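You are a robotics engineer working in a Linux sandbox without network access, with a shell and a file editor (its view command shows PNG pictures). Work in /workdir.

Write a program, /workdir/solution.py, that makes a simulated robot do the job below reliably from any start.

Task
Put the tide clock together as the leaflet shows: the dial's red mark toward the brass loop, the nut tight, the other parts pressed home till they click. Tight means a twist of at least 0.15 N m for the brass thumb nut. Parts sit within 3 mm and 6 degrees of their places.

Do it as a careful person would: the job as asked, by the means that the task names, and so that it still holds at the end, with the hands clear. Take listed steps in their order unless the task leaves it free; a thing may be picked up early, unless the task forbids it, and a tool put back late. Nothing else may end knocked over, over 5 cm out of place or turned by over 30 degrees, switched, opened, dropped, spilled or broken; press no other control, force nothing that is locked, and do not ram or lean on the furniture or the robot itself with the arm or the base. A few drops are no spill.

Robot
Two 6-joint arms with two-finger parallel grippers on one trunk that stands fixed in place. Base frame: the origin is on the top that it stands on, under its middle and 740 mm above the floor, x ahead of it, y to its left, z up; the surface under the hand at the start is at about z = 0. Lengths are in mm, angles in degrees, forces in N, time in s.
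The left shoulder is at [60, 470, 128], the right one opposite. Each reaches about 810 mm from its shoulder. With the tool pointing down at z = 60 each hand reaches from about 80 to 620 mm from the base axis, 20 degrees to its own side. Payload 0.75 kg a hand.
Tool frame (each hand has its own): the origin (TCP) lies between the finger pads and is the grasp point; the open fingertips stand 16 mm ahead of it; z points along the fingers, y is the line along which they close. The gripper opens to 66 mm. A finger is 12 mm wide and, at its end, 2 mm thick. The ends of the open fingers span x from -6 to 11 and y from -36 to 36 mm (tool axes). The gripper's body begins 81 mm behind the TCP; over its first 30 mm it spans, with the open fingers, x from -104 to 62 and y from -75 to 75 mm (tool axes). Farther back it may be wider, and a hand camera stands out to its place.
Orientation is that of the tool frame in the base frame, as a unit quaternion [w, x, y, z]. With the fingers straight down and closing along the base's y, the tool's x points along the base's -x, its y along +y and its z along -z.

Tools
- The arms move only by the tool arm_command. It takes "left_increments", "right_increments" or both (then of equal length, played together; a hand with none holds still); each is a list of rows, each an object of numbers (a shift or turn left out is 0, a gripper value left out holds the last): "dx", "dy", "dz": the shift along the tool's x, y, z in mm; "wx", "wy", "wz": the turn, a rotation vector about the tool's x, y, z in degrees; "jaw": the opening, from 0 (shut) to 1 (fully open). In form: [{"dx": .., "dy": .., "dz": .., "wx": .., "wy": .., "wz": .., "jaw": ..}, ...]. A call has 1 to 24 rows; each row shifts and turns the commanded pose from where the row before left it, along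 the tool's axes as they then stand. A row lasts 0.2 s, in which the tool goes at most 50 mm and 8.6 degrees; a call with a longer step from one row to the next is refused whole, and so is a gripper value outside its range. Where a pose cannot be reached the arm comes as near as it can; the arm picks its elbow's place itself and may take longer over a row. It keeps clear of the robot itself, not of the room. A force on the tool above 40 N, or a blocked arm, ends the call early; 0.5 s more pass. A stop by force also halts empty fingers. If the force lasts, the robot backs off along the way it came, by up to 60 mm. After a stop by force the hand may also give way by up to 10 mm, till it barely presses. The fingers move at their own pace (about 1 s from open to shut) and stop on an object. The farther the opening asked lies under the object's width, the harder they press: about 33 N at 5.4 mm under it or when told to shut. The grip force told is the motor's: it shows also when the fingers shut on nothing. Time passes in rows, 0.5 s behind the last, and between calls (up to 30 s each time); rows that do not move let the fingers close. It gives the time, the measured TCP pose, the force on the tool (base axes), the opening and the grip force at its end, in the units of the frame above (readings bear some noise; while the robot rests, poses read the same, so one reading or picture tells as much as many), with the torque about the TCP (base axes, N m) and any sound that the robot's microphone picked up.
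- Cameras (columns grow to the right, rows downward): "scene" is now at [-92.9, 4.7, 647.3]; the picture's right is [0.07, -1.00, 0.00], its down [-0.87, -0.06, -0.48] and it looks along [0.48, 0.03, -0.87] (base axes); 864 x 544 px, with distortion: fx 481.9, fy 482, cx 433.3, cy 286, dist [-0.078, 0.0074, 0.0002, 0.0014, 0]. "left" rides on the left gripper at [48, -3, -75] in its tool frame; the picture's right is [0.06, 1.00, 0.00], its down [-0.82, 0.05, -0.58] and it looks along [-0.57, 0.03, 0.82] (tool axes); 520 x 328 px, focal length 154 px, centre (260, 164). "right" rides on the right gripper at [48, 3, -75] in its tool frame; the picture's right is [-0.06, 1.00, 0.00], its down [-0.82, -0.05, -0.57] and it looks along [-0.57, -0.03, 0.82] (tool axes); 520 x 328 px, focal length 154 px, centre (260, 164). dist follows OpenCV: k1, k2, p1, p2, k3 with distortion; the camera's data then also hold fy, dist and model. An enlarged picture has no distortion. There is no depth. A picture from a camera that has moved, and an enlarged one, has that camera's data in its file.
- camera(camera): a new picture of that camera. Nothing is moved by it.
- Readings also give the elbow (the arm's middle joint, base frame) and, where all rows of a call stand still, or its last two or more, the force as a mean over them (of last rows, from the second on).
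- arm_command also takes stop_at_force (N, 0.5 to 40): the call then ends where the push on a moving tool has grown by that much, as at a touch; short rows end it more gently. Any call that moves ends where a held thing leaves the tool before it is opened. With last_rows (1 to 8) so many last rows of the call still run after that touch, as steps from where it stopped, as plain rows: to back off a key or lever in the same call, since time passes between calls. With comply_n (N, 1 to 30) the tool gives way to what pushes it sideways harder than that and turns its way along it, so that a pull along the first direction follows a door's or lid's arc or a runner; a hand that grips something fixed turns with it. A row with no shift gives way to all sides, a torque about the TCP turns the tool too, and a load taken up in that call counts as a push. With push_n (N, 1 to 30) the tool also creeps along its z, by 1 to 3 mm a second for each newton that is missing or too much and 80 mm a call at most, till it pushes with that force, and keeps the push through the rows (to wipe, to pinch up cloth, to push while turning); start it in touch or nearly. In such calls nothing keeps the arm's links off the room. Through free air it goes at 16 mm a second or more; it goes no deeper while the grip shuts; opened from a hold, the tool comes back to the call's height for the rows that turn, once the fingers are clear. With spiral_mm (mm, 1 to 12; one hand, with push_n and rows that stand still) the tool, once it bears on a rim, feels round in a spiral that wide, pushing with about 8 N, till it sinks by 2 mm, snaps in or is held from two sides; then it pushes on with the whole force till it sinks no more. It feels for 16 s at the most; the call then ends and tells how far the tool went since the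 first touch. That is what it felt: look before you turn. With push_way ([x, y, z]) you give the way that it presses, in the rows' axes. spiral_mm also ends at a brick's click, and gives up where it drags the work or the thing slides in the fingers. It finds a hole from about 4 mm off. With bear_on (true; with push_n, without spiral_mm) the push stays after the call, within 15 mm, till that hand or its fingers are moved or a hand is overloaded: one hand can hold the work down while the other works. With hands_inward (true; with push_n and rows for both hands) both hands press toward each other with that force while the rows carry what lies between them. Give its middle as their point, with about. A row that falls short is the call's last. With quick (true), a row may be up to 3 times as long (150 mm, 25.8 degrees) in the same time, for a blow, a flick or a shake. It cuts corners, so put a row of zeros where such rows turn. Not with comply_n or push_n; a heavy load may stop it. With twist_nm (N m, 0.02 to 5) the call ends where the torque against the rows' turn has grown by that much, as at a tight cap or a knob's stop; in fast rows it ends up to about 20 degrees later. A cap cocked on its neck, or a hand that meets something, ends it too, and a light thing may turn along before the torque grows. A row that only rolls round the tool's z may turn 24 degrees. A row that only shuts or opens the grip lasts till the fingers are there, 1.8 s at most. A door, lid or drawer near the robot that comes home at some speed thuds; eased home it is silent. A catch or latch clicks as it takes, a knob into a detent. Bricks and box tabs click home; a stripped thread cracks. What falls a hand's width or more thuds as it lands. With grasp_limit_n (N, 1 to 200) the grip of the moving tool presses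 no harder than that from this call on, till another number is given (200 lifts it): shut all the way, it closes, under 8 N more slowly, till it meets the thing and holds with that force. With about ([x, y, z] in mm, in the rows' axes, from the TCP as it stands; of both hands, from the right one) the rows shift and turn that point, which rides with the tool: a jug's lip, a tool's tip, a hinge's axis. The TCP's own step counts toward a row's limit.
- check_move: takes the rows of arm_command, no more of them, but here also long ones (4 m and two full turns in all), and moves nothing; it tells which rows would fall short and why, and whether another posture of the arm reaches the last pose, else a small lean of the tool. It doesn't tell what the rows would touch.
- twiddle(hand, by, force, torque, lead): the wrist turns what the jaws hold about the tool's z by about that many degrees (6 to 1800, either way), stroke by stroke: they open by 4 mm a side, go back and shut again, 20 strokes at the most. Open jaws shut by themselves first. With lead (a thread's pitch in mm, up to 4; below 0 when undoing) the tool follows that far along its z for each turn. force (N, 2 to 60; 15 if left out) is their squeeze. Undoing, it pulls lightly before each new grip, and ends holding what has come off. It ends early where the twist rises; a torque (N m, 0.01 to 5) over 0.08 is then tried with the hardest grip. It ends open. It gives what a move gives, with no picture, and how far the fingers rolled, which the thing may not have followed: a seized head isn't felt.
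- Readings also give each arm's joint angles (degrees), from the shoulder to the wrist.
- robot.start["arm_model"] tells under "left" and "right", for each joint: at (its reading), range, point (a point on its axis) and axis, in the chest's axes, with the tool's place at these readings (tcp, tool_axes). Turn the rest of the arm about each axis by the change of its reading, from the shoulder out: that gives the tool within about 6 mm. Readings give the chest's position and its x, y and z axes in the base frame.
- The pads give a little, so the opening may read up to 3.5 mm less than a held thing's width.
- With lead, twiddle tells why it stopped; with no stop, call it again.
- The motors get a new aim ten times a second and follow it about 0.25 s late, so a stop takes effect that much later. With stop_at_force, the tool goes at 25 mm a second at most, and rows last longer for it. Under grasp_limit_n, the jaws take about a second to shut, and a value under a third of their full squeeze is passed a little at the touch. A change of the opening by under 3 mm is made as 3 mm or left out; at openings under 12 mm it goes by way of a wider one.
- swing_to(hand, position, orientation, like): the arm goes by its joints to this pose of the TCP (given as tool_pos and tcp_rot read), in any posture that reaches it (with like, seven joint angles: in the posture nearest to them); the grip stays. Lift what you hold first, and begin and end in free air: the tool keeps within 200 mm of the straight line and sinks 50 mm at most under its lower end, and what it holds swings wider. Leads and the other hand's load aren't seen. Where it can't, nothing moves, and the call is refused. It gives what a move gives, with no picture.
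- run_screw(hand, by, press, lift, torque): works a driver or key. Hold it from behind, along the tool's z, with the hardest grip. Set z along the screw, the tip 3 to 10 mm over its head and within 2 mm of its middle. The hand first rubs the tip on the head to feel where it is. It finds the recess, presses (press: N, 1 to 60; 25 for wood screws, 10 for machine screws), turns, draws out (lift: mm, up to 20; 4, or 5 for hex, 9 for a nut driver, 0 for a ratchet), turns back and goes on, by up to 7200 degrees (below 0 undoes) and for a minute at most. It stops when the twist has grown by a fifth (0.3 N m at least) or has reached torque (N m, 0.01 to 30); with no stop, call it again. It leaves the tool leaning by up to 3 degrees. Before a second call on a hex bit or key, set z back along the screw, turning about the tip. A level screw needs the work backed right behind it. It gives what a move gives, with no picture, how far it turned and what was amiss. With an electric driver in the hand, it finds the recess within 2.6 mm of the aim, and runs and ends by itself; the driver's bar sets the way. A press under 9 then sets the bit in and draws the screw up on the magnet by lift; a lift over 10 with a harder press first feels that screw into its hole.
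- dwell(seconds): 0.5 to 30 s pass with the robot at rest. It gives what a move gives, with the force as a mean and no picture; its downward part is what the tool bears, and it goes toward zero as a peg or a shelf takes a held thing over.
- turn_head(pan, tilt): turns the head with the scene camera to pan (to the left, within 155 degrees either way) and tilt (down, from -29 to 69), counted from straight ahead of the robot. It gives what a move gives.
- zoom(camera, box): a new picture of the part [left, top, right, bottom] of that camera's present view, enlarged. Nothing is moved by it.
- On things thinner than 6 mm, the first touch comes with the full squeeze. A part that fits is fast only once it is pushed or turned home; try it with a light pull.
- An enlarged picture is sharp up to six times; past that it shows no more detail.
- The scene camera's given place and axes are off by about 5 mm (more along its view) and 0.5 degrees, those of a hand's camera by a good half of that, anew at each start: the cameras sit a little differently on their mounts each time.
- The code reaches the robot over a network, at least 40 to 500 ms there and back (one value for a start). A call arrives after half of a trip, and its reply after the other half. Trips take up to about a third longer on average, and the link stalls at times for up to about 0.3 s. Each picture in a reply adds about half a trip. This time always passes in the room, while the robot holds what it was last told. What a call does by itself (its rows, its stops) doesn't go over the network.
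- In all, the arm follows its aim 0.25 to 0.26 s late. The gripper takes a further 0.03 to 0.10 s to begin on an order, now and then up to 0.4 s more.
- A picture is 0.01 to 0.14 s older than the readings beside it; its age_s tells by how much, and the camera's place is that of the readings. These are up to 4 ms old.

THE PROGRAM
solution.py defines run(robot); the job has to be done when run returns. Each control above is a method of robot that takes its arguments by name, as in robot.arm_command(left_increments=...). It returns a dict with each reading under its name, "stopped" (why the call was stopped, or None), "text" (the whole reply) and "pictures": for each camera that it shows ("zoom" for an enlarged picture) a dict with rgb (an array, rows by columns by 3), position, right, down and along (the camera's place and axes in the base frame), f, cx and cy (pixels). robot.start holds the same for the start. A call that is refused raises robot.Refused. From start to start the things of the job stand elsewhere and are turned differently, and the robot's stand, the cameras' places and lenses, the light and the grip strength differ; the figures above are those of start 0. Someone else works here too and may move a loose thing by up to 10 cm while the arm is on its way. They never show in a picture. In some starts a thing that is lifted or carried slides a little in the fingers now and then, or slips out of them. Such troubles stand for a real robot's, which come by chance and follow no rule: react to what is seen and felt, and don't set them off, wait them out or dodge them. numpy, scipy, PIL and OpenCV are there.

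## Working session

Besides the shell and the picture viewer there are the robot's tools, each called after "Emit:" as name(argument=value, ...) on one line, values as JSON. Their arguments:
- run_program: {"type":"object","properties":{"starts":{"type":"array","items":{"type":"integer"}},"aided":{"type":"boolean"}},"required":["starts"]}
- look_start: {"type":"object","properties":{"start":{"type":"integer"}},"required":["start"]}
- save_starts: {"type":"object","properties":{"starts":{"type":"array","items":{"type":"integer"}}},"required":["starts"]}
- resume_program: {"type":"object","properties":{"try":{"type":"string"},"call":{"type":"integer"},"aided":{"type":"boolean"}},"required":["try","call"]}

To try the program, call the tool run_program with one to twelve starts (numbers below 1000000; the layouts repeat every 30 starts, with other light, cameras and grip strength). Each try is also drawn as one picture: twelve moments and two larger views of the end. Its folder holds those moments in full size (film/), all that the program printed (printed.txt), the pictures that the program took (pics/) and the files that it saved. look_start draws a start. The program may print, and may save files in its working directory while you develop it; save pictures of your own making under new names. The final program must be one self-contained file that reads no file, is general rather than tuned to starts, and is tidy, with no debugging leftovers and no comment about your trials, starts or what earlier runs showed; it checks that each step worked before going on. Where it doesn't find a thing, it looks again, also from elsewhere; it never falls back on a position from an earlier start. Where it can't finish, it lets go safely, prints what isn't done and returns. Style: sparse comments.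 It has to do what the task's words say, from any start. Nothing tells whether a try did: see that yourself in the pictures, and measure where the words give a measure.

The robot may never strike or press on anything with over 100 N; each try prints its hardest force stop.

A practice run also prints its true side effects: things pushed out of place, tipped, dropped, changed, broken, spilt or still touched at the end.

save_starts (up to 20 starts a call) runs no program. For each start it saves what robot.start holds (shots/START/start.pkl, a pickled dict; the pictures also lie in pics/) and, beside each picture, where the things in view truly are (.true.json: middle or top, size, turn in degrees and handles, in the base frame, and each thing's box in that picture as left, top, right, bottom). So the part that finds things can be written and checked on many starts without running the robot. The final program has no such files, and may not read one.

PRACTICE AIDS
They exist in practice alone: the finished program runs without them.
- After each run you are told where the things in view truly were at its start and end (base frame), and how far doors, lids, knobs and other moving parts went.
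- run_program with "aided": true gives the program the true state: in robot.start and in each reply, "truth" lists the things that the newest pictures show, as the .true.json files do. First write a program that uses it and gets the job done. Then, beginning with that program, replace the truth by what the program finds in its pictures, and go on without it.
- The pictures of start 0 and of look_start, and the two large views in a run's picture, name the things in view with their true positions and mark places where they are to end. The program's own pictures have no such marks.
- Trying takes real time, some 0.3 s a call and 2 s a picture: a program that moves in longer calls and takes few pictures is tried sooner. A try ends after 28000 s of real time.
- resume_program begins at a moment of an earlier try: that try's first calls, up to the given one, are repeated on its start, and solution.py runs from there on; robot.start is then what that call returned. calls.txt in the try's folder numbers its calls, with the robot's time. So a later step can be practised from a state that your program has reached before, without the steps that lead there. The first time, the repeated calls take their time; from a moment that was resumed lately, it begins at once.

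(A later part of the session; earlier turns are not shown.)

```bash
cd /workdir && awk '/===== movement 1/,/===== dial 3/' runs/044_start120/log.txt | grep -v "check_move\|CHECKP" | cut -c1-150 | awk '/step/{s++; last=$0; next} {if(s) print "   ("s" steps) " last; s=0; print}' | grep -v "scene case\|locate case" | head -150
```

```text
===== movement 1
  ## locate movement call 73 t 85
    look 31 scene movement sup 0.90 mark 0.64 n 106 chi 3 [-0.1 -0.2 0.1 | 0.0 0.0 0.0] at [199.8 290.3   0.1] 36.7 tilt 0  
  ## bring movement call 74 t 85
    plan movement [200. 290.] -> [355.  59.] cost 0.6 left lean 0 0 twists [88, 30] span 522
  ## pick left movement  call 74 t 85
    look 32 left movement sup 0.90 mark 0.89 n 106 chi 5 [0.4 -1.3 0.6 | -0.2 -0.1 0.0] at [200.4 289.1   0.6] 36.8 tilt 0  
    look 33 left movement sup 0.87 mark 0.79 n 106 chi 1 [0.0 0.0 0.0 | 0.0 -0.0 0.0] at [199.8 290.5   0. ] 36.8 tilt 0  
   (2 steps)       step 82 l [0.2 -0.4 0.6 | 0.3 0.2 0.2] z 21.4 F [ 0.1 -0.5  1.9]
    grasp movement 52.9 [-0.2 -0.3 -0.1 | 0.4 0.4 0.1]
    look 34 left movement sup 0.89 mark 0.79 n 92 chi 1 [0.0 -0.1 0.6 | 0.0 -0.5 -0.0] at [198.  292.9  25.4] 37.0 tilt 0  
    held True [-0.0 0.1 -0.5 | -0.3 0.4 0.0] w 52.9
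  ## insert left movement call 85 t 102
  ## approach left movement call 85 t 102
    >> 88 arm_command stopped in row 12 (left hand): the held thing left the tool; the commanded pose is now the measured one
movement: stopped in row 12 (left hand): the held thing left the tool; the commanded pose is now the measured one
===== movement 2
  ## locate movement call 92 t 115
  ## survey scene  movement call 93 t 115
    look 35 scene movement sup 0.14 mark 0.00 n 96 chi 1 [0.1 -0.8 0.7 | -0.4 -1.5 3.1] at [ 398.  -422.     0.7] 46.6 tilt 2 probe BAD
    look 36 scene movement sup 0.30 mark 0.00 n 76 chi 3 [1.2 1.8 -0.2 | 6.9 1.8 -3.3] at [ 381.  -408.6   23.9] 42.3 tilt 71 probe BAD
    look 37 scene movement sup 0.31 mark -1.00 n 65 chi 0 [0.5 0.4 0.2 | 0.8 1.9 0.9] at [ 382.6 -416.5   26.9] 92.6 tilt 92 probe BAD
    look 38 scene movement sup 0.23 mark 0.00 n 93 chi 1 [0.2 1.2 -0.7 | 4.7 -0.1 -0.9] at [ 390.3 -420.5   30.4] -144.3 tilt 108 probe BAD
    look 39 scene movement sup 0.20 mark 0.00 n 89 chi 4 [-3.1 -0.6 -2.0 | 5.2 -5.2 -3.7] at [ 406.3 -444.5   29.1] -123.0 tilt 136 probe BAD
    look 40 scene movement sup 0.25 mark 0.00 n 104 chi 14 [-0.6 -3.2 1.6 | 21.1 0.7 1.6] at [ -45.8 -435.3    1.6] 88.4 tilt 21 probe BAD
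    look 41 scene movement sup 0.47 mark 0.00 n 97 chi 2 [0.0 -0.0 0.2 | 0.2 5.3 -3.3] at [ -53.5 -426.6   24.3] -7.4 tilt 65 probe BAD
    look 42 scene movement sup 0.37 mark 0.00 n 87 chi 4 [-3.6 -1.1 0.4 | -2.9 2.6 2.9] at [ -53.2 -416.    27.1] -4.3 tilt 87 probe BAD
    look 43 scene movement sup 0.17 mark 0.00 n 99 chi 4 [0.6 2.5 -2.2 | -8.9 -5.6 -0.2] at [ -36.2 -434.6   28.9] 110.4 tilt 112 probe BAD
    look 44 scene movement sup 0.30 mark 0.00 n 90 chi 4 [-1.2 -0.4 -0.1 | 1.6 6.8 -4.7] at [ -59.  -431.9   31. ] 148.3 tilt 136 probe BAD
    look 45 scene movement sup 0.32 mark 0.00 n 106 chi 2 [-0.1 -0.4 -0.0 | 2.8 -2.3 4.3] at [ 225.  -395.6   -0. ] 91.1 tilt 4 probe BAD
    look 46 scene movement sup 0.36 mark 0.00 n 101 chi 13 [2.2 8.0 -4.3 | -10.0 1.6 -2.6] at [ 216.9 -375.8   19.9] 77.8 tilt 66 probe BAD
    look 47 scene movement sup 0.36 mark -1.00 n 80 chi 3 [1.0 0.9 -0.2 | 7.6 6.1 -0.5] at [ 194.8 -378.7   26.6] -12.5 tilt 97 probe BAD
    look 48 scene movement sup 0.33 mark 0.00 n 101 chi 5 [-0.1 -2.5 2.0 | -2.1 -8.4 -3.4] at [ 230.1 -385.    33.1] -87.3 tilt 120 probe BAD
    look 49 scene movement sup 0.22 mark 0.00 n 101 chi 1 [1.2 0.7 -0.1 | 1.2 -0.3 3.2] at [ 212.7 -395.6   31. ] -141.8 tilt 132 probe BAD
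    look 50 scene movement sup 0.19 mark 0.00 n 103 chi 4 [1.4 -0.2 0.9 | -1.1 11.2 0.7] at [ 397.7 -328.9    0.9] 79.7 tilt 11 probe BAD
    look 51 scene movement sup 0.28 mark 0.00 n 97 chi 7 [-1.3 -0.5 -0.9 | 10.0 -12.1 -0.0] at [ 372.3 -299.2   23.3] 25.3 tilt 72 probe BAD
    look 52 scene movement sup 0.22 mark -1.00 n 72 chi 2 [-0.1 -0.6 1.8 | 1.6 -1.7 -3.8] at [ 410.1 -349.2   28.5] 57.7 tilt 89 probe BAD
    look 53 scene movement sup 0.18 mark 0.00 n 91 chi 1 [0.4 1.0 -0.3 | 3.6 -4.2 -1.9] at [ 394.2 -337.    30.9] -36.3 tilt 117 probe BAD
    look 54 scene movement sup 0.24 mark 0.00 n 87 chi 10 [3.7 -2.8 3.7 | -14.8 2.4 1.7] at [ 389.8 -317.2   34.8] 178.6 tilt 148 probe BAD
    look 55 scene movement sup 0.25 mark 0.40 n 108 chi 2 [-1.5 -0.5 -2.5 | -2.1 -1.5 0.3] at [ 15.7 -26.3  -2.5] 79.3 tilt 3 probe BAD
    look 56 scene movement sup 0.29 mark 0.00 n 103 chi 1 [1.0 0.2 0.4 | 1.2 6.8 0.0] at [-8.6 22.1 24.6] -4.3 tilt 66 probe BAD
    look 57 scene movement sup 0.39 mark 0.07 n 106 chi 4 [2.0 0.5 0.5 | -6.0 -10.3 -0.7] at [  8.3 -23.4  27.2] 16.0 tilt 83 probe BAD
    look 58 scene movement sup 0.25 mark 0.00 n 99 chi 13 [0.7 -9.2 0.4 | -9.6 6.7 0.1] at [ 38.9 -22.6  31.5] -91.5 tilt 108 probe BAD
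    look 59 scene movement sup 0.36 mark -1.00 n 76 chi 0 [-0.4 0.8 -0.1 | -2.0 0.7 -0.2] at [15.2 16.8 30.9] -1.7 tilt 131 probe BAD
    look 60 scene movement sup 0.17 mark 0.07 n 84 chi 3 [2.5 0.4 1.2 | 3.1 -6.3 1.9] at [384.9  89.2  13.4] 65.0 tilt 7 probe BAD
    look 61 scene movement sup 0.32 mark 0.24 n 75 chi 4 [1.2 1.6 -0.5 | 2.4 9.1 -1.6] at [362.5  59.8  35.1] 51.4 tilt 74 probe BAD
    look 62 scene movement sup 0.26 mark 0.14 n 92 chi 2 [1.7 -0.4 1.8 | 4.2 -4.0 -2.2] at [384.2  78.9  39.9] -20.4 tilt 95 probe BAD
    look 63 scene movement sup 0.32 mark 0.11 n 93 chi 1 [-0.1 0.8 0.1 | -1.5 -5.3 -1.3] at [393.4  60.5  42.7] -68.4 tilt 117 probe BAD
    look 64 scene movement sup 0.43 mark 0.00 n 88 chi 1 [0.3 -0.9 1.0 | 1.4 3.6 -1.6] at [382.4  56.5  43.5] -92.5 tilt 129 probe BAD
    look 65 scene movement sup 0.17 mark 0.18 n 92 chi 1 [1.2 0.6 1.1 | 4.3 -2.4 -0.2] at [385.1  89.1  13.3] 66.9 tilt 5 probe BAD
    look 66 scene movement sup 0.46 mark 0.18 n 104 chi 8 [-0.6 0.9 -0.3 | 1.4 -15.4 4.5] at [380.   57.3  35.3] 99.0 tilt 50 probe BAD
    look 67 scene movement sup 0.27 mark 0.11 n 85 chi 1 [0.7 -0.1 0.5 | 4.1 -3.9 -2.3] at [384.9  78.9  38.6] -20.6 tilt 95 probe BAD
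    look 68 scene movement sup 0.37 mark 0.18 n 92 chi 1 [-1.4 1.1 -0.3 | -1.4 -4.7 -1.2] at [393.8  60.5  42.3] -68.6 tilt 116 probe BAD
    look 69 scene movement sup 0.46 mark 0.00 n 101 chi 16 [8.7 1.0 7.0 | -2.4 1.5 5.9] at [390.9  59.   49.5] -76.8 tilt 131 probe BAD
    look 70 scene movement sup 0.35 mark 0.11 n 104 chi 2 [-0.1 0.5 0.9 | 2.4 1.9 4.3] at [328.8  16.8  39.1] 13.2 tilt 35 probe BAD
    look 71 scene movement sup 0.42 mark 0.36 n 88 chi 7 [-2.8 0.0 -0.8 | -8.2 11.8 -0.1] at [331.   17.3  34.8] -69.5 tilt 51 probe BAD
    look 72 scene movement sup 0.20 mark 0.21 n 84 chi 2 [-1.6 -0.2 -1.3 | 0.2 5.8 -1.1] at [331.3  18.2  36.9] -139.5 tilt 86 probe BAD
    look 73 scene movement sup 0.32 mark 0.07 n 81 chi 0 [0.0 0.2 -0.1 | 2.3 -1.2 2.0] at [336.8  14.1  42.5] -109.2 tilt 112 probe BAD
    look 74 scene movement sup 0.22 mark -1.00 n 59 chi 4 [-1.7 -0.8 -0.9 | -4.9 3.4 5.5] at [324.1  31.6  41.6] -9.3 tilt 128 probe BAD
    look 75 scene movement sup 0.20 mark 0.00 n 98 chi 3 [-1.0 0.3 -0.0 | 8.5 0.2 3.2] at [301.8  48.5  34.7] 41.1 tilt 32 probe BAD
    look 76 scene movement sup 0.24 mark 0.10 n 72 chi 18 [4.4 -11.1 2.9 | -2.2 -0.4 3.4] at [294.5  26.5  38.5] 116.5 tilt 66 probe BAD
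    look 77 scene movement sup 0.25 mark 0.00 n 81 chi 27 [9.0 -10.4 6.2 | -5.9 -4.8 -0.5] at [314.8  30.9  44.4] 39.0 tilt 82 probe BAD
    look 78 scene movement sup 0.41 mark 0.00 n 88 chi 12 [2.2 -2.4 0.7 | 13.4 -9.2 -6.6] at [322.3  56.3  43.3] -97.1 tilt 124 probe BAD
    look 79 scene movement sup 0.30 mark 0.00 n 71 chi 8 [-2.9 -4.8 -1.9 | 2.3 11.7 -1.8] at [266.2  69.3  40.6] -108.9 tilt 121 probe BAD
    look 80 scene movement sup 0.16 mark 0.00 n 103 chi 2 [-1.0 -0.5 -0.8 | -4.1 -3.3 3.5] at [319.3  98.7  39.5] 18.6 tilt 31 probe BAD
    look 81 scene movement sup 0.30 mark 0.04 n 83 chi 0 [0.4 -0.5 0.1 | 0.7 -0.2 0.2] at [269.7 106.9  35.7] 44.0 tilt 65 probe BAD
    look 82 scene movement sup 0.23 mark 0.00 n 66 chi 4 [-0.7 0.5 -1.6 | -0.1 -10.1 -2.6] at [307.8 102.9  36.6] 64.9 tilt 81 probe BAD
    look 83 scene movement sup 0.33 mark 0.14 n 73 chi 2 [1.6 -0.4 -0.6 | 3.2 -3.9 -1.4] at [301.6  97.4  41.9] -89.5 tilt 116 probe BAD
    look 84 scene movement sup 0.30 mark 0.00 n 79 chi 1 [-0.4 -1.5 -1.1 | 4.0 -0.5 2.4] at [298.   95.2  41.4] -78.1 tilt 135 probe BAD
    look 85 scene movement sup 0.28 mark 0.11 n 104 chi 5 [-4.4 -3.0 -1.2 | 2.1 -6.3 0.8] at [343.1   8.8  38.2] 7.2 tilt 30 probe BAD
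    look 86 scene movement sup 0.40 mark 0.46 n 87 chi 5 [0.4 0.6 -1.1 | 6.8 -10.6 1.5] at [347.   15.8  34.4] -85.9 tilt 76 probe BAD
    look 87 scene movement sup 0.44 mark 0.71 n 86 chi 18 [-7.7 -0.4 -5.9 | 5.8 14.6 -0.5] at [347.9  16.4  32.3] -87.7 tilt 77 probe BAD
    look 88 scene movement sup 0.35 mark 0.15 n 86 chi 14 [5.7 -8.8 1.0 | -3.1 -2.0 1.7] at [349.1  11.3  43.6] -81.1 tilt 114 probe BAD
    look 89 scene movement sup 0.40 mark 0.04 n 101 chi 3 [-0.2 -2.4 -0.1 | 7.9 5.2 0.2] at [343.   15.2  42.4] -113.5 tilt 126 probe BAD
    look 90 scene movement sup 0.36 mark 0.07 n 104 chi 1 [-1.0 -0.2 0.8 | -5.2 -1.7 -0.7] at [336.1  17.2  27. ] 13.6 tilt 31 probe BAD
    look 91 scene movement sup 0.47 mark 0.64 n 88 chi 5 [0.1 0.7 -1.3 | 6.6 -10.2 0.6] at [346.8  15.7  34.3] -86.7 tilt 76 probe BAD
    look 92 scene movement sup 0.30 mark 0.37 n 86 chi 3 [-1.4 0.7 -0.7 | -0.9 9.3 1.6] at [345.1  12.2  37.4] -89.0 tilt 81 probe BAD
    look 93 scene movement sup 0.37 mark 0.61 n 86 chi 2 [-1.4 -1.5 -0.7 | 1.3 6.8 -2.6] at [347.6  17.6  41.9] -78.9 tilt 106 probe BAD
    look 94 scene movement sup 0.62 mark 0.50 n 98 chi 2 [2.8 -1.3 -0.2 | 1.1 0.6 -3.9] at [353.8  19.6  42.3] -70.8 tilt 133 probe 
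    look 95 scene movement sup 0.22 mark 0.04 n 86 chi 7 [-1.9 -2.2 -1.0 | -10.9 -7.0 3.0] at [327.7  40.   16.6] 14.8 tilt 13 probe BAD
    look 96 scene movement sup 0.21 mark 0.19 n 71 chi 3 [-0.2 -3.6 -0.1 | -5.8 -1.7 3.0] at [296.5  23.1  35.4] 117.7 tilt 67 probe BAD
    look 97 scene movement sup 0.23 mark 0.00 n 83 chi 14 [-0.6 -4.2 -1.0 | -19.7 6.7 -1.0] at [341.8  21.9  37.2] -165.4 tilt 109 probe BAD
    look 98 scene movement sup 0.26 mark 0.17 n 91 chi 23 [-5.5 -9.8 -4.9 | 14.0 -3.9 1.4] at [345.3  22.6  37.7] -168.7 tilt 100 probe BAD
    look 99 scene movement sup 0.31 mark -1.00 n 72 chi 1 [0.9 1.3 2.0 | 2.6 1.8 0.9] at [347.4  54.9  44.5] 102.0 tilt 134 probe BAD
    look 100 scene movement sup 0.16 mark 0.07 n 89 chi 4 [-2.6 -0.3 -1.1 | -1.1 -6.9 4.1] at [340.1 106.7  25.2] 17.6 tilt 28 probe BAD
    look 101 scene movement sup 0.17 mark 0.11 n 84 chi 1 [0.3 1.2 0.7 | 4.5 1.6 -2.3] at [327.8 101.7  36.3] 95.4 tilt 66 probe BAD
    look 102 scene movement sup 0.27 mark 0.00 n 67 chi 4 [-1.6 1.2 -0.9 | 6.1 -8.9 -0.0] at [317.5 113.8  37.3] 53.9 tilt 88 probe BAD
    look 103 scene movement sup 0.20 mark 0.00 n 65 chi 3 [0.5 0.7 0.4 | 6.5 -6.0 -0.6] at [350.7 125.1  43. ] 18.2 tilt 117 probe BAD
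    look 104 scene movement sup 0.40 mark 0.00 n 81 chi 3 [2.0 -0.7 1.0 | -3.8 6.9 -2.2] at [299.3  97.1  43.5] -68.0 tilt 125 probe BAD
    look 105 scene movement sup 0.14 mark 0.11 n 104 chi 2 [-1.1 -0.2 -1.3 | -3.0 -4.6 3.0] at [333.8 104.1  36.9] 11.8 tilt 30 probe BAD
    look 106 scene movement sup 0.32 mark 0.05 n 87 chi 7 [4.7 -0.6 4.1 | 6.3 1.5 -3.8] at [357.3 101.   39.7] 114.7 tilt 64 probe BAD
    look 107 scene movement sup 0.22 mark 0.50 n 67 chi 5 [-0.1 1.3 -0.2 | -1.2 12.1 -0.4] at [355.8 106.9  38. ] 173.1 tilt 95 probe BAD
    look 108 scene movement sup 0.26 mark 0.00 n 93 chi 6 [4.4 -0.9 4.4 | 6.5 3.7 -0.2] at [370.4 107.2  47. ] -75.1 tilt 111 probe BAD
    look 109 scene movement sup 0.26 mark 0.04 n 94 chi 14 [-3.9 -3.4 -2.9 | -18.0 2.1 -0.2] at [349.2 105.2  39.6] -37.5 tilt 123 probe BAD
    look 110 scene movement sup 0.32 mark 0.15 n 103 chi 8 [3.3 0.9 3.1 | 0.7 14.3 1.7] at [350.    8.5  37.1] 13.6 tilt 33 probe BAD
    look 111 scene movement sup 0.39 mark 0.79 n 90 chi 4 [-3.1 0.6 -2.4 | 9.5 -2.3 -0.1] at [343.3  16.1  33.2] -89.8 tilt 69 probe BAD
    look 112 scene movement sup 0.40 mark 0.11 n 86 chi 12 [3.7 0.3 2.4 | -8.0 -15.8 -3.9] at [346.2  19.3  40.6] -62.1 tilt 103 probe BAD
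    look 113 scene movement sup 0.37 mark 0.43 n 82 chi 0 [0.4 0.6 0.0 | 1.4 -0.7 0.1] at [342.3  18.8  42.6] -69.4 tilt 113 probe BAD
    look 114 scene movement sup 0.41 mark 0.22 n 85 chi 2 [1.2 -0.8 0.6 | -4.5 5.4 0.2] at [353.4  11.5  43.1] -78.7 tilt 127 probe BAD
    look 115 scene movement sup 0.19 mark 0.07 n 89 chi 30 [-11.7 6.4 -8.3 | -8.5 0.5 2.7] at [357.3  20.6   9.3] 14.6 tilt 9 probe BAD
    look 116 scene movement sup 0.34 mark 0.71 n 90 chi 5 [-3.2 1.6 -2.6 | 9.4 -2.3 -0.7] at [343.4  15.7  33. ] -90.3 tilt 69 probe BAD
    look 117 scene movement sup 0.31 mark 0.36 n 88 chi 4 [-1.6 -0.3 -1.4 | -2.2 10.3 -1.5] at [347.3  12.9  36.7] -84.1 tilt 80 probe BAD
    look 118 scene movement sup 0.42 mark 0.38 n 71 chi 0 [-0.3 -0.1 0.2 | 1.0 2.8 0.8] at [340.1  18.8  42.8] -70.0 tilt 110 probe BAD
    look 119 scene movement sup 0.36 mark 0.38 n 88 chi 1 [0.8 -0.6 -1.1 | 1.1 -0.2 -1.0] at [354.3  12.1  41.4] -87.1 tilt 133 probe BAD
    look 120 scene movement sup 0.19 mark 0.18 n 106 chi 2 [-0.2 -0.8 0.6 | -0.5 -3.6 -4.8] at [380.9  88.1  18.2] 66.3 tilt 4 probe BAD
    look 121 scene movement sup 0.24 mark 0.26 n 86 chi 3 [2.6 -0.8 2.4 | -5.1 -3.1 0.6] at [384.5  78.   38. ] 103.5 tilt 64 probe BAD
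    look 122 scene movement sup 0.27 mark 0.25 n 100 chi 5 [3.1 -1.0 2.5 | 3.8 0.9 -6.2] at [385.1  78.7  40.6] -25.0 tilt 93 probe BAD
    look 123 scene movement sup 0.28 mark 0.14 n 86 chi 10 [-3.9 2.3 -3.2 | -14.9 0.5 -0.2] at [386.5  78.7  39.4] -17.3 tilt 98 probe BAD
    look 124 scene movement sup 0.24 mark 0.17 n 89 chi 1 [0.8 -0.5 -0.1 | 1.9 2.4 0.6] at [396.8  80.9  42.4] -98.5 tilt 130 probe BAD
    look 125 scene movement sup 0.15 mark 0.14 n 104 chi 2 [-1.8 -0.9 -0.2 | -5.1 4.5 2.2] at [335.6 104.6  33.8] 12.7 tilt 27 probe BAD
    look 126 scene movement sup 0.31 mark 0.27 n 72 chi 5 [-0.4 0.8 -0.8 | 6.5 11.4 1.4] at [370.8 101.3  34.8] 135.7 tilt 71 probe BAD
    look 127 scene movement sup 0.23 mark -1.00 n 47 chi 11 [-5.3 5.8 -3.4 | 1.3 -6.1 5.3] at [355.5 102.9  34.8] 139.7 tilt 85 probe BAD
    look 128 scene movement sup 0.32 mark 0.18 n 98 chi 22 [9.2 -4.5 7.4 | 9.7 -4.6 -1.8] at [383.4 100.7  50. ] -81.9 tilt 120 probe BAD
    look 129 scene movement sup 0.38 mark 0.17 n 87 chi 5 [1.4 -3.9 1.3 | 7.3 5.9 -0.4] at [393.8  93.9  43.8] -100.4 tilt 127 probe BAD
    look 130 scene movement sup 0.27 mark 0.14 n 106 chi 3 [-1.3 -0.4 0.0 | 3.0 8.6 0.6] at [358.2  11.   37.4] 14.4 tilt 29 probe BAD
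    look 131 scene movement sup 0.35 mark 0.20 n 81 chi 5 [-0.9 -1.8 1.5 | -4.4 9.5 1.0] at [341.5  11.8  37.1] 88.9 tilt 75 probe BAD
    look 132 scene movement sup 0.36 mark 0.54 n 81 chi 25 [-9.2 -0.2 -7.4 | 5.6 15.6 2.1] at [348.5  15.7  30.8] -88.3 tilt 75 probe BAD
    look 133 scene movement sup 0.48 mark 0.32 n 85 chi 25 [-10.1 5.1 -5.7 | -12.6 5.0 6.1] at [349.8  20.1  36.8] -61.8 tilt 105 probe BAD
    look 134 scene movement sup 0.39 mark 0.37 n 80 chi 3 [-0.3 -1.4 -3.0 | 2.0 -2.4 -0.9] at [355.4  12.   39.5] -88.8 tilt 136 probe BAD
    look 135 scene movement sup 0.31 mark 0.33 n 108 chi 1 [0.9 2.3 0.4 | -0.7 -3.1 2.2] at [384.6  58.5  26.6] 77.1 tilt 35 probe BAD
    look 136 scene movement sup 0.40 mark 0.00 n 101 chi 7 [-3.3 -0.8 -2.3 | -0.0 -13.4 2.4] at [380.9  56.2  33.3] 92.9 tilt 52 probe BAD
    look 137 scene movement sup 0.28 mark -1.00 n 65 chi 1 [1.7 1.3 1.9 | 2.1 2.3 1.2] at [390.8  60.8  40.1] 81.8 tilt 93 probe BAD
    look 138 scene movement sup 0.42 mark 0.18 n 91 chi 13 [-3.1 -3.1 -2.4 | -12.6 -14.4 -0.9] at [396.9  54.6  40.2] -65.0 tilt 125 probe BAD
    look 139 scene movement sup 0.45 mark 0.00 n 99 chi 1 [-0.0 1.2 0.6 | 2.2 3.7 1.6] at [381.6  56.3  43.1] -94.6 tilt 129 probe BAD
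    look 140 scene movement sup 0.29 mark 0.50 n 96 chi 1 [0.2 1.0 -0.0 | 1.1 -5.6 2.6] at [394.7  49.3  20.2] 49.8 tilt 20 probe BAD
    look 141 scene movement sup 0.48 mark 0.17 n 103 chi 9 [-2.0 1.3 -1.6 | 1.3 -14.9 5.0] at [380.9  57.5  34. ] 99.4 tilt 50 probe BAD
    look 142 scene movement sup 0.31 mark 0.14 n 85 chi 2 [0.0 0.8 0.5 | 4.2 -4.9 1.5] at [385.2  78.8  38.6] -20.1 tilt 96 probe BAD
    look 143 scene movement sup 0.37 mark 0.11 n 95 chi 3 [-0.5 1.1 0.2 | -1.5 -5.1 -5.2] at [393.2  60.4  42.8] -68.3 tilt 116 probe BAD
    look 144 scene movement sup 0.33 mark 0.00 n 99 chi 2 [0.8 2.2 1.5 | -2.7 -4.4 3.2] at [397.8  58.2  44. ] -76.9 tilt 137 probe BAD
    look 145 scene movement sup 0.25 mark 0.11 n 106 chi 2 [-1.0 1.4 2.0 | 2.0 -2.3 0.4] at [399.5  67.2  28.2] 8.3 tilt 28 probe BAD
    look 146 scene movement sup 0.28 mark 0.26 n 86 chi 2 [1.3 -0.4 1.7 | -4.2 -1.8 2.5] at [385.2  78.3  37.3] 102.3 tilt 64 probe BAD
    look 147 scene movement sup 0.23 mark 0.43 n 71 chi 3 [1.2 0.3 0.5 | 1.9 7.9 -1.8] at [360.8 105.7  38.6] 160.2 tilt 92 probe BAD
    look 148 scene movement sup 0.30 mark 0.18 n 90 chi 9 [-3.5 2.2 -2.2 | -15.6 -0.3 0.0] at [385.7  78.7  40.4] -16.0 tilt 98 probe BAD
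    look 149 scene movement sup 0.32 mark 0.13 n 94 chi 3 [-1.0 0.9 -0.5 | -6.7 4.5 -1.9] at [397.9  81.5  42.1] -85.4 tilt 129 probe BAD
    look 150 scene movement sup 0.19 mark 0.25 n 106 chi 1 [0.7 -0.2 -0.3 | 1.7 2.9 3.0] at [360.2  99.7  37.7] 76.9 tilt 35 probe BAD
    look 151 scene movement sup 0.29 mark 0.17 n 68 chi 1 [-2.0 1.2 -2.0 | -0.5 -1.4 -1.1] at [368.5 102.5  33.6] 124.4 tilt 64 probe BAD
    look 152 scene movement sup 0.20 mark 0.67 n 66 chi 3 [-0.6 -0.2 -0.3 | -3.6 7.9 -2.2] at [351.3 107.   37.8] 174.9 tilt 95 probe BAD
    look 153 scene movement sup 0.27 mark 0.00 n 93 chi 14 [6.6 -1.1 4.7 | 6.1 -11.3 -4.6] at [379.8 103.7  47.3] -75.9 tilt 125 probe BAD
    look 154 scene movement sup 0.29 mark 0.13 n 90 chi 19 [2.0 -12.4 1.3 | 4.6 4.1 1.2] at [396.3  81.5  43.8] -100.0 tilt 129 probe BAD
    look 155 scene movement sup 0.27 mark 0.03 n 108 chi 5 [1.7 2.7 1.0 | -0.5 -3.7 6.6] at [393.2  56.2  39.3] 89.2 tilt 37 probe BAD
    look 156 scene movement sup 0.24 mark 0.50 n 108 chi 11 [-1.5 1.9 -1.8 | 8.0 15.6 5.2] at [399.6  49.5  33.8] -94.5 tilt 49 probe BAD
    look 157 scene movement sup 0.22 mark 0.25 n 102 chi 4 [-0.0 0.1 0.1 | 0.1 11.3 -0.2] at [390.1  46.5  38.2] -131.3 tilt 83 probe BAD
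    look 158 scene movement sup 0.38 mark 0.19 n 72 chi 1 [-1.2 0.4 -0.8 | 5.4 3.1 -1.2] at [444.2  23.   41.7] -93.0 tilt 109 probe BAD
    look 159 scene movement sup 0.49 mark 0.17 n 91 chi 5 [-0.7 5.0 0.2 | -4.7 4.9 -4.5] at [395.6  58.4  42.8] -75.9 tilt 127 probe BAD
    look 160 scene movement sup 0.29 mark 0.70 n 100 chi 5 [1.8 1.2 2.6 | 1.6 -7.5 5.2] at [389.9  48.6  36.5] 56.1 tilt 38 probe BAD
    look 161 scene movement sup 0.19 mark 0.11 n 106 chi 3 [1.0 -0.3 1.8 | -7.0 -4.0 2.4] at [390.   53.7  38.6] -113.9 tilt 72 probe BAD
    look 162 scene movement sup 0.25 mark 0.29 n 100 chi 1 [0.9 1.2 1.0 | 3.8 -1.4 1.4] at [382.3  81.8  40.3] -14.9 tilt 94 probe BAD
    look 163 scene movement sup 0.29 mark 0.11 n 102 chi 1 [-0.7 0.9 0.2 | -3.7 -3.6 -1.4] at [391.7  60.7  44. ] -62.0 tilt 114 probe BAD
    look 164 scene movement sup 0.41 mark 0.00 n 80 chi 11 [-8.4 0.2 -4.5 | 0.9 -0.9 -0.7] at [385.8  56.6  39.2] -90.4 tilt 134 probe BAD
    look 165 scene movement sup 0.21 mark 0.33 n 108 chi 3 [2.1 2.4 1.5 | 1.1 -6.9 -1.2] at [400.6  85.1  40.3] 54.8 tilt 41 probe BAD
```

```bash
cd /workdir && awk '/===== movement 2/,/===== dial 3/' runs/044_start120/log.txt | grep -v "check_move\|CHECKP\|probe BAD" | cut -c1-140 | awk '/step/{s++; last=$0; next} {if(s) print "   ("s" steps) " last; s=0; print}' | grep -v "scene case\|locate\|held True\|left case" | head -75
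```

```text
===== movement 2
  ## survey scene  movement call 93 t 115
    look 94 scene movement sup 0.62 mark 0.50 n 98 chi 2 [2.8 -1.3 -0.2 | 1.1 0.6 -3.9] at [353.8  19.6  42.3] -70.8 tilt 133 probe 
    look 170 scene movement sup 0.62 mark 0.50 n 97 chi 0 [0.9 0.0 -1.3 | 0.0 0.0 -0.0] at [354.7  19.6  41.1] -70.8 tilt 133  
  ## bring movement call 122 t 115
    plan movement [355.  20.] -> [148.  10.] cost 24.3 left lean 0 0 twists [-80, -3] span 490
    plan movement [355.  20.] -> [191.  37.] cost 24.3 left lean 0 0 twists [-80, 3] span 473
    plan movement [355.  20.] -> [148.  65.] cost 24.3 left lean 0 0 twists [-80, -1] span 438
    plan movement [355.  20.] -> [191.  92.] cost 24.3 left lean 0 0 twists [-80, 5] span 423
    plan movement [355.  20.] -> [148. 120.] cost 24.3 left lean 0 0 twists [-80, 0] span 386
    plan movement [355.  20.] -> [ 216. -155.] cost 24.5 right lean 20 20 twists [50, 6] span 301
  ## pick left movement  call 122 t 115
    look 172 left movement sup 0.70 mark 0.64 n 89 chi 18 [-1.0 0.3 1.0 | -1.2 0.2 -0.8] at [353.7  19.9  42.1] -69.3 tilt 132  
    look 173 left movement sup 0.65 mark 0.64 n 89 chi 9 [-0.6 -0.2 -0.1 | -0.3 -0.1 -0.1] at [353.2  19.7  42.1] -69.1 tilt 132  
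   (8 steps)       step 136 l [1.2 -4.5 9.3 | -0.9 -0.6 -0.1] z 54.6 F [-0.5 -0.9 11.7]
    grasp movement 65.1 [1.2 -4.5 9.3 | -0.9 -0.6 -0.1]
movement: the fingers don't get round the movement
===== movement 3
  ## bring movement call 140 t 216
    plan movement [354.  20.] -> [148.  10.] cost 18.3 left lean 20 20 twists [-70, -3] span 557
    plan movement [354.  20.] -> [191.  37.] cost 18.3 left lean 20 20 twists [-70, 2] span 540
    plan movement [354.  20.] -> [148.  65.] cost 18.3 left lean 20 20 twists [-70, -2] span 504
    plan movement [354.  20.] -> [191.  92.] cost 18.3 left lean 20 20 twists [-70, 4] span 488
    plan movement [354.  20.] -> [148. 120.] cost 18.3 left lean 20 20 twists [-70, 0] span 452
    plan movement [354.  20.] -> [ 216. -155.] cost 20.6 left lean 20 20 twists [109, 1] span 587
  ## pick left movement  call 140 t 216
    look 175 left movement sup 0.84 mark -1.00 n 74 chi 12 [-0.4 1.5 0.0 | 0.0 0.1 -0.1] at [353.2  21.4  42.3] -69.6 tilt 132  
    look 176 left movement sup 0.79 mark -1.00 n 72 chi 3 [0.1 -0.5 0.0 | -0.0 0.0 -0.0] at [353.6  19.7  42.4] -69.3 tilt 132  
   (16 steps)       step 162 l [0.1 -0.1 -0.7 | 0.2 0.3 -0.0] z 44.6 F [1.4 2.  1.8]
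    grasp movement 52.9 [-4.1 -5.0 -0.7 | -0.4 0.2 -0.3]
    look 177 left movement sup 0.67 mark -1.00 n 55 chi 2 [-4.2 -1.4 -0.5 | -0.4 -0.3 -0.3] at [345.2  15.9  46.5] -70.8 tilt 132 slip6 BAD
    held False [0.0 0.0 0.0 | 0.0 0.0 0.0] w 52.9
  ## set_down left movement  call 165 t 249
    look 178 left movement sup 1.00 mark -1.00 n 54 chi 3 [-0.8 4.3 0.6 | 0.5 0.6 0.1] at [141.9 110.8 108.4] -169.3 tilt 133 slip2 
   (6 steps)       step 176 l [0.0 0.6 1.2 | 0.9 0.4 -0.2] z 31.5 F [-0.7  2.4  5.3]
===== movement 4
  ## survey scene  movement call 182 t 277
    look 179 scene movement sup 0.68 mark 0.00 n 104 chi 106 [-3.7 5.4 9.9 | 48.4 1.6 17.2] at [144.7 127.    9.9] 101.1 tilt 48 probe 
    look 183 scene movement sup 1.00 mark -1.00 n 72 chi 1 [0.4 -0.2 -1.9 | 1.4 0.1 1.7] at [144.1 113.   29.2] -169.0 tilt 132 probe 
    look 184 scene movement sup 1.00 mark -1.00 n 72 chi 0 [0.4 0.2 -1.1 | 0.1 -0.1 -0.1] at [144.5 113.3  28.1] -169.4 tilt 132  
  ## bring movement call 186 t 277
    plan movement [143. 105.] -> [144.   1.] cost 2.1 left lean 48 36 twists [-3, 110] span 366
  ## pick left movement  call 191 t 277
    look 187 left movement sup 0.45 mark -1.00 n 44 chi 5 [1.4 1.1 -3.2 | 0.1 -0.3 -0.3] at [143.9 105.8  24.9] -169.0 tilt 132  BAD
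    look 188 left movement sup 0.76 mark -1.00 n 76 chi 11 [-1.3 7.8 6.4 | -5.7 4.7 -6.4] at [141.2 112.5  34.5] -160.8 tilt 136  
    look 189 left movement sup 0.41 mark 0.48 n 102 chi 29 [2.7 2.1 -2.4 | 0.8 -1.3 1.5] at [143.9 114.5  31.9] -163.0 tilt 136  BAD
    look 190 left movement sup 0.80 mark 0.46 n 104 chi 6 [2.7 1.1 -4.1 | 6.2 -4.3 5.4] at [143.9 113.5  30.2] -168.1 tilt 131  
   (28 steps)       step 228 l [0.3 -0.2 0.6 | 0.3 -0.1 0.1] z 36.3 F [-0.2 -0.6  1.3]
    grasp movement 52.9 [-0.9 -0.1 0.4 | 0.3 -0.1 -0.4]
    look 191 left movement sup 0.83 mark 0.67 n 78 chi 0 [0.0 -0.2 0.1 | -0.0 -0.1 -0.3] at [143.5 114.7  44.4] -167.5 tilt 131  
  ## set_down left movement  call 231 t 342
    look 192 left movement sup 0.87 mark 0.63 n 77 chi 0 [-0.0 0.1 -0.0 | -0.0 -0.0 -0.1] at [144.9  13.2  89.7] 33.9 tilt 47  
   (5 steps)       step 243 l [1.2 0.1 0.4 | 0.6 -0.1 0.2] z 19.1 F [-0.4  0.  -0.2]
===== movement 5
  ## survey scene  movement call 250 t 384
    look 193 scene movement sup 0.90 mark 0.75 n 106 chi 0 [-0.6 0.7 -0.1 | 0.0 0.2 -1.2] at [142.    8.3  -0.1] 30.4 tilt 0 probe 
    look 196 scene movement sup 0.71 mark -1.00 n 72 chi 45 [5.6 7.4 3.4 | -19.2 8.3 -18.3] at [128.    5.7  34.5] 94.7 tilt 129 probe 
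    look 197 scene movement sup 0.75 mark -1.00 n 72 chi 6 [-0.5 1.5 -0.9 | -9.5 -6.0 -5.2] at [129.8   6.2  30.2] 92.0 tilt 132 probe 
    look 198 scene movement sup 0.92 mark 0.71 n 106 chi 0 [0.1 -0.1 -0.1 | 0.0 0.2 -0.0] at [142.1   8.3  -0.2] 30.4 tilt 0  
  ## bring movement call 253 t 384
    plan movement [142.   8.] -> [354.  56.] cost 0.1 left lean 0 0 twists [-22, 29] span 524
  ## pick left movement  call 255 t 384
    look 200 left movement sup 0.88 mark 0.79 n 106 chi 1 [0.4 0.4 -0.3 | 0.1 -0.2 0.1] at [142.4   8.6  -0.5] 30.5 tilt 0  
    look 201 left movement sup 0.91 mark 0.81 n 105 chi 1 [0.2 -0.1 0.0 | 0.0 -0.1 0.0] at [142.4   8.1  -0.4] 30.5 tilt 0  
   (6 steps)       step 267 l [0.2 -0.3 -1.0 | 0.9 0.1 0.2] z 19.3 F [ 0.3 -1.7 -1.8]
    grasp movement 52.9 [0.2 -0.6 -0.6 | 0.7 0.2 0.2]
    look 202 left movement sup 0.92 mark 0.81 n 91 chi 1 [0.1 -0.3 -0.0 | 0.5 -0.2 0.3] at [141.9   9.8  11.3] 30.8 tilt 1  
  ## insert left movement call 270 t 408
  ## approach left movement call 270 t 408
    look 204 left movement sup 0.68 mark 0.74 n 91 chi 3 [0.0 0.4 0.1 | 1.2 0.3 -0.1] at [352.1  58.3  72.1] 4.9 tilt 2  
    look 206 left movement sup 0.69 mark 0.67 n 89 chi 0 [0.0 0.0 -0.1 | 0.4 0.0 -0.1] at [353.4  52.9  27.3] 4.8 tilt 0  
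   (11 steps)       step 289 l [-0.2 0.4 0.3 | 0.2 0.0 0.0] z 31.6 F [ 0.7  0.4 17.6] load 14
    >> 290 arm_command heard: snap
   (1 steps)       step 290 l [-0.3 0.3 -0.3 | 0.3 -0.1 -0.1] z 30.6 F [ 1.2 -0.7 22.4] load 18
  ## release left movement call 290 t 434
```

```bash
cd /workdir && for d in runs/044_* runs/039_*; do grep -A1 "^    grasp" $d/log.txt | grep "look" | grep -v " nut .*tilt.*xx" | sed 's/.* \(left\|right\|scene\) \([a-z]*\) sup.*at \[\(.*\)\].*/\2 \3/' | awk '{printf "%s:%.0f ", substr($1,1,1), $4}'; echo $d; done; grep -n -B9 "look 202" runs/044_start120/log.txt | cut -c1-150
```

```text
c:29 m:25 m:46 m:44 m:11 d:24 n:26 h:26 r:19 runs/044_start120
c:31 m:24 d:21 n:26 h:24 r:22 runs/044_start121
c:33 m:23 d:20 n:29 h:28 h:22 r:18 r:17 runs/044_start122
c:34 m:24 d:26 n:25 h:26 r:18 runs/044_start123
c:33 m:27 d:26 n:26 h:25 r:17 runs/044_start124
c:31 m:22 d:26 n:27 h:25 r:19 runs/044_start125
c:32 m:23 d:24 d:36 n:21 h:19 r:18 runs/044_start127
c:33 m:28 m:25 d:25 n:28 h:26 r:18 runs/044_start128
c:32 m:25 d:23 n:25 h:19 r:19 runs/044_start132
c:32 m:27 d:26 n:24 h:26 r:17 runs/044_start133
c:31 m:22 d:24 n:25 h:26 r:20 runs/044_start134
c:30 m:26 d:25 n:25 h:23 r:18 runs/044_start135
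c:31 m:23 d:24 n:25 h:25 r:20 runs/039_start100
c:32 m:28 d:26 n:22 h:26 r:17 runs/039_start103
c:31 m:18 d:25 n:27 h:26 r:19 runs/039_start104
c:33 runs/039_start105
c:29 m:26 d:22 n:23 h:26 r:19 runs/039_start107
c:33 m:25 d:24 n:25 h:23 r:18 runs/039_start108
c:29 m:22 d:23 n:25 h:27 r:18 runs/039_start91
c:36 m:25 d:25 n:27 h:25 r:17 runs/039_start94
c:32 m:23 d:26 n:27 h:26 r:16 runs/039_start96
c:31 m:25 d:26 n:25 h:23 r:18 runs/039_start97
c:35 m:27 d:26 n:26 h:26 r:12 runs/039_start98
c:30 m:27 d:23 n:24 h:21 r:12 runs/039_start99
369-    look 200 left movement sup 0.88 mark 0.79 n 106 chi 1 [0.4 0.4 -0.3 | 0.1 -0.2 0.1] at [142.4   8.6  -0.5] 30.5 tilt 0  
370-    look 201 left movement sup 0.91 mark 0.81 n 105 chi 1 [0.2 -0.1 0.0 | 0.0 -0.1 0.0] at [142.4   8.1  -0.4] 30.5 tilt 0  
371-      step 262 l [0.5 -0.5 0.9 | 0.3 -0.0 0.1] z 30.9 F [0.4 1.3 1.1]
372-      step 263 l [0.1 -0.7 0.2 | 0.3 0.1 0.1] z 28.6 F [-0.2  1.5  0.9]
373-      step 264 l [0.4 -0.9 1.1 | 0.3 -0.0 0.1] z 27.2 F [ 0.6 -0.9  0.5]
374-      step 265 l [-0.1 1.2 -1.7 | 1.1 0.2 0.1] z 23.0 F [0.  1.8 0. ]
375-      step 266 l [-0.2 1.2 -1.5 | 1.4 0.3 0.0] z 19.0 F [-0.2  3.8  0.8]
376-      step 267 l [0.2 -0.3 -1.0 | 0.9 0.1 0.2] z 19.3 F [ 0.3 -1.7 -1.8]
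377-    grasp movement 52.9 [0.2 -0.6 -0.6 | 0.7 0.2 0.2]
378:    look 202 left movement sup 0.92 mark 0.81 n 91 chi 1 [0.1 -0.3 -0.0 | 0.5 -0.2 0.3] at [141.9   9.8  11.3] 30.8 tilt 1  
```

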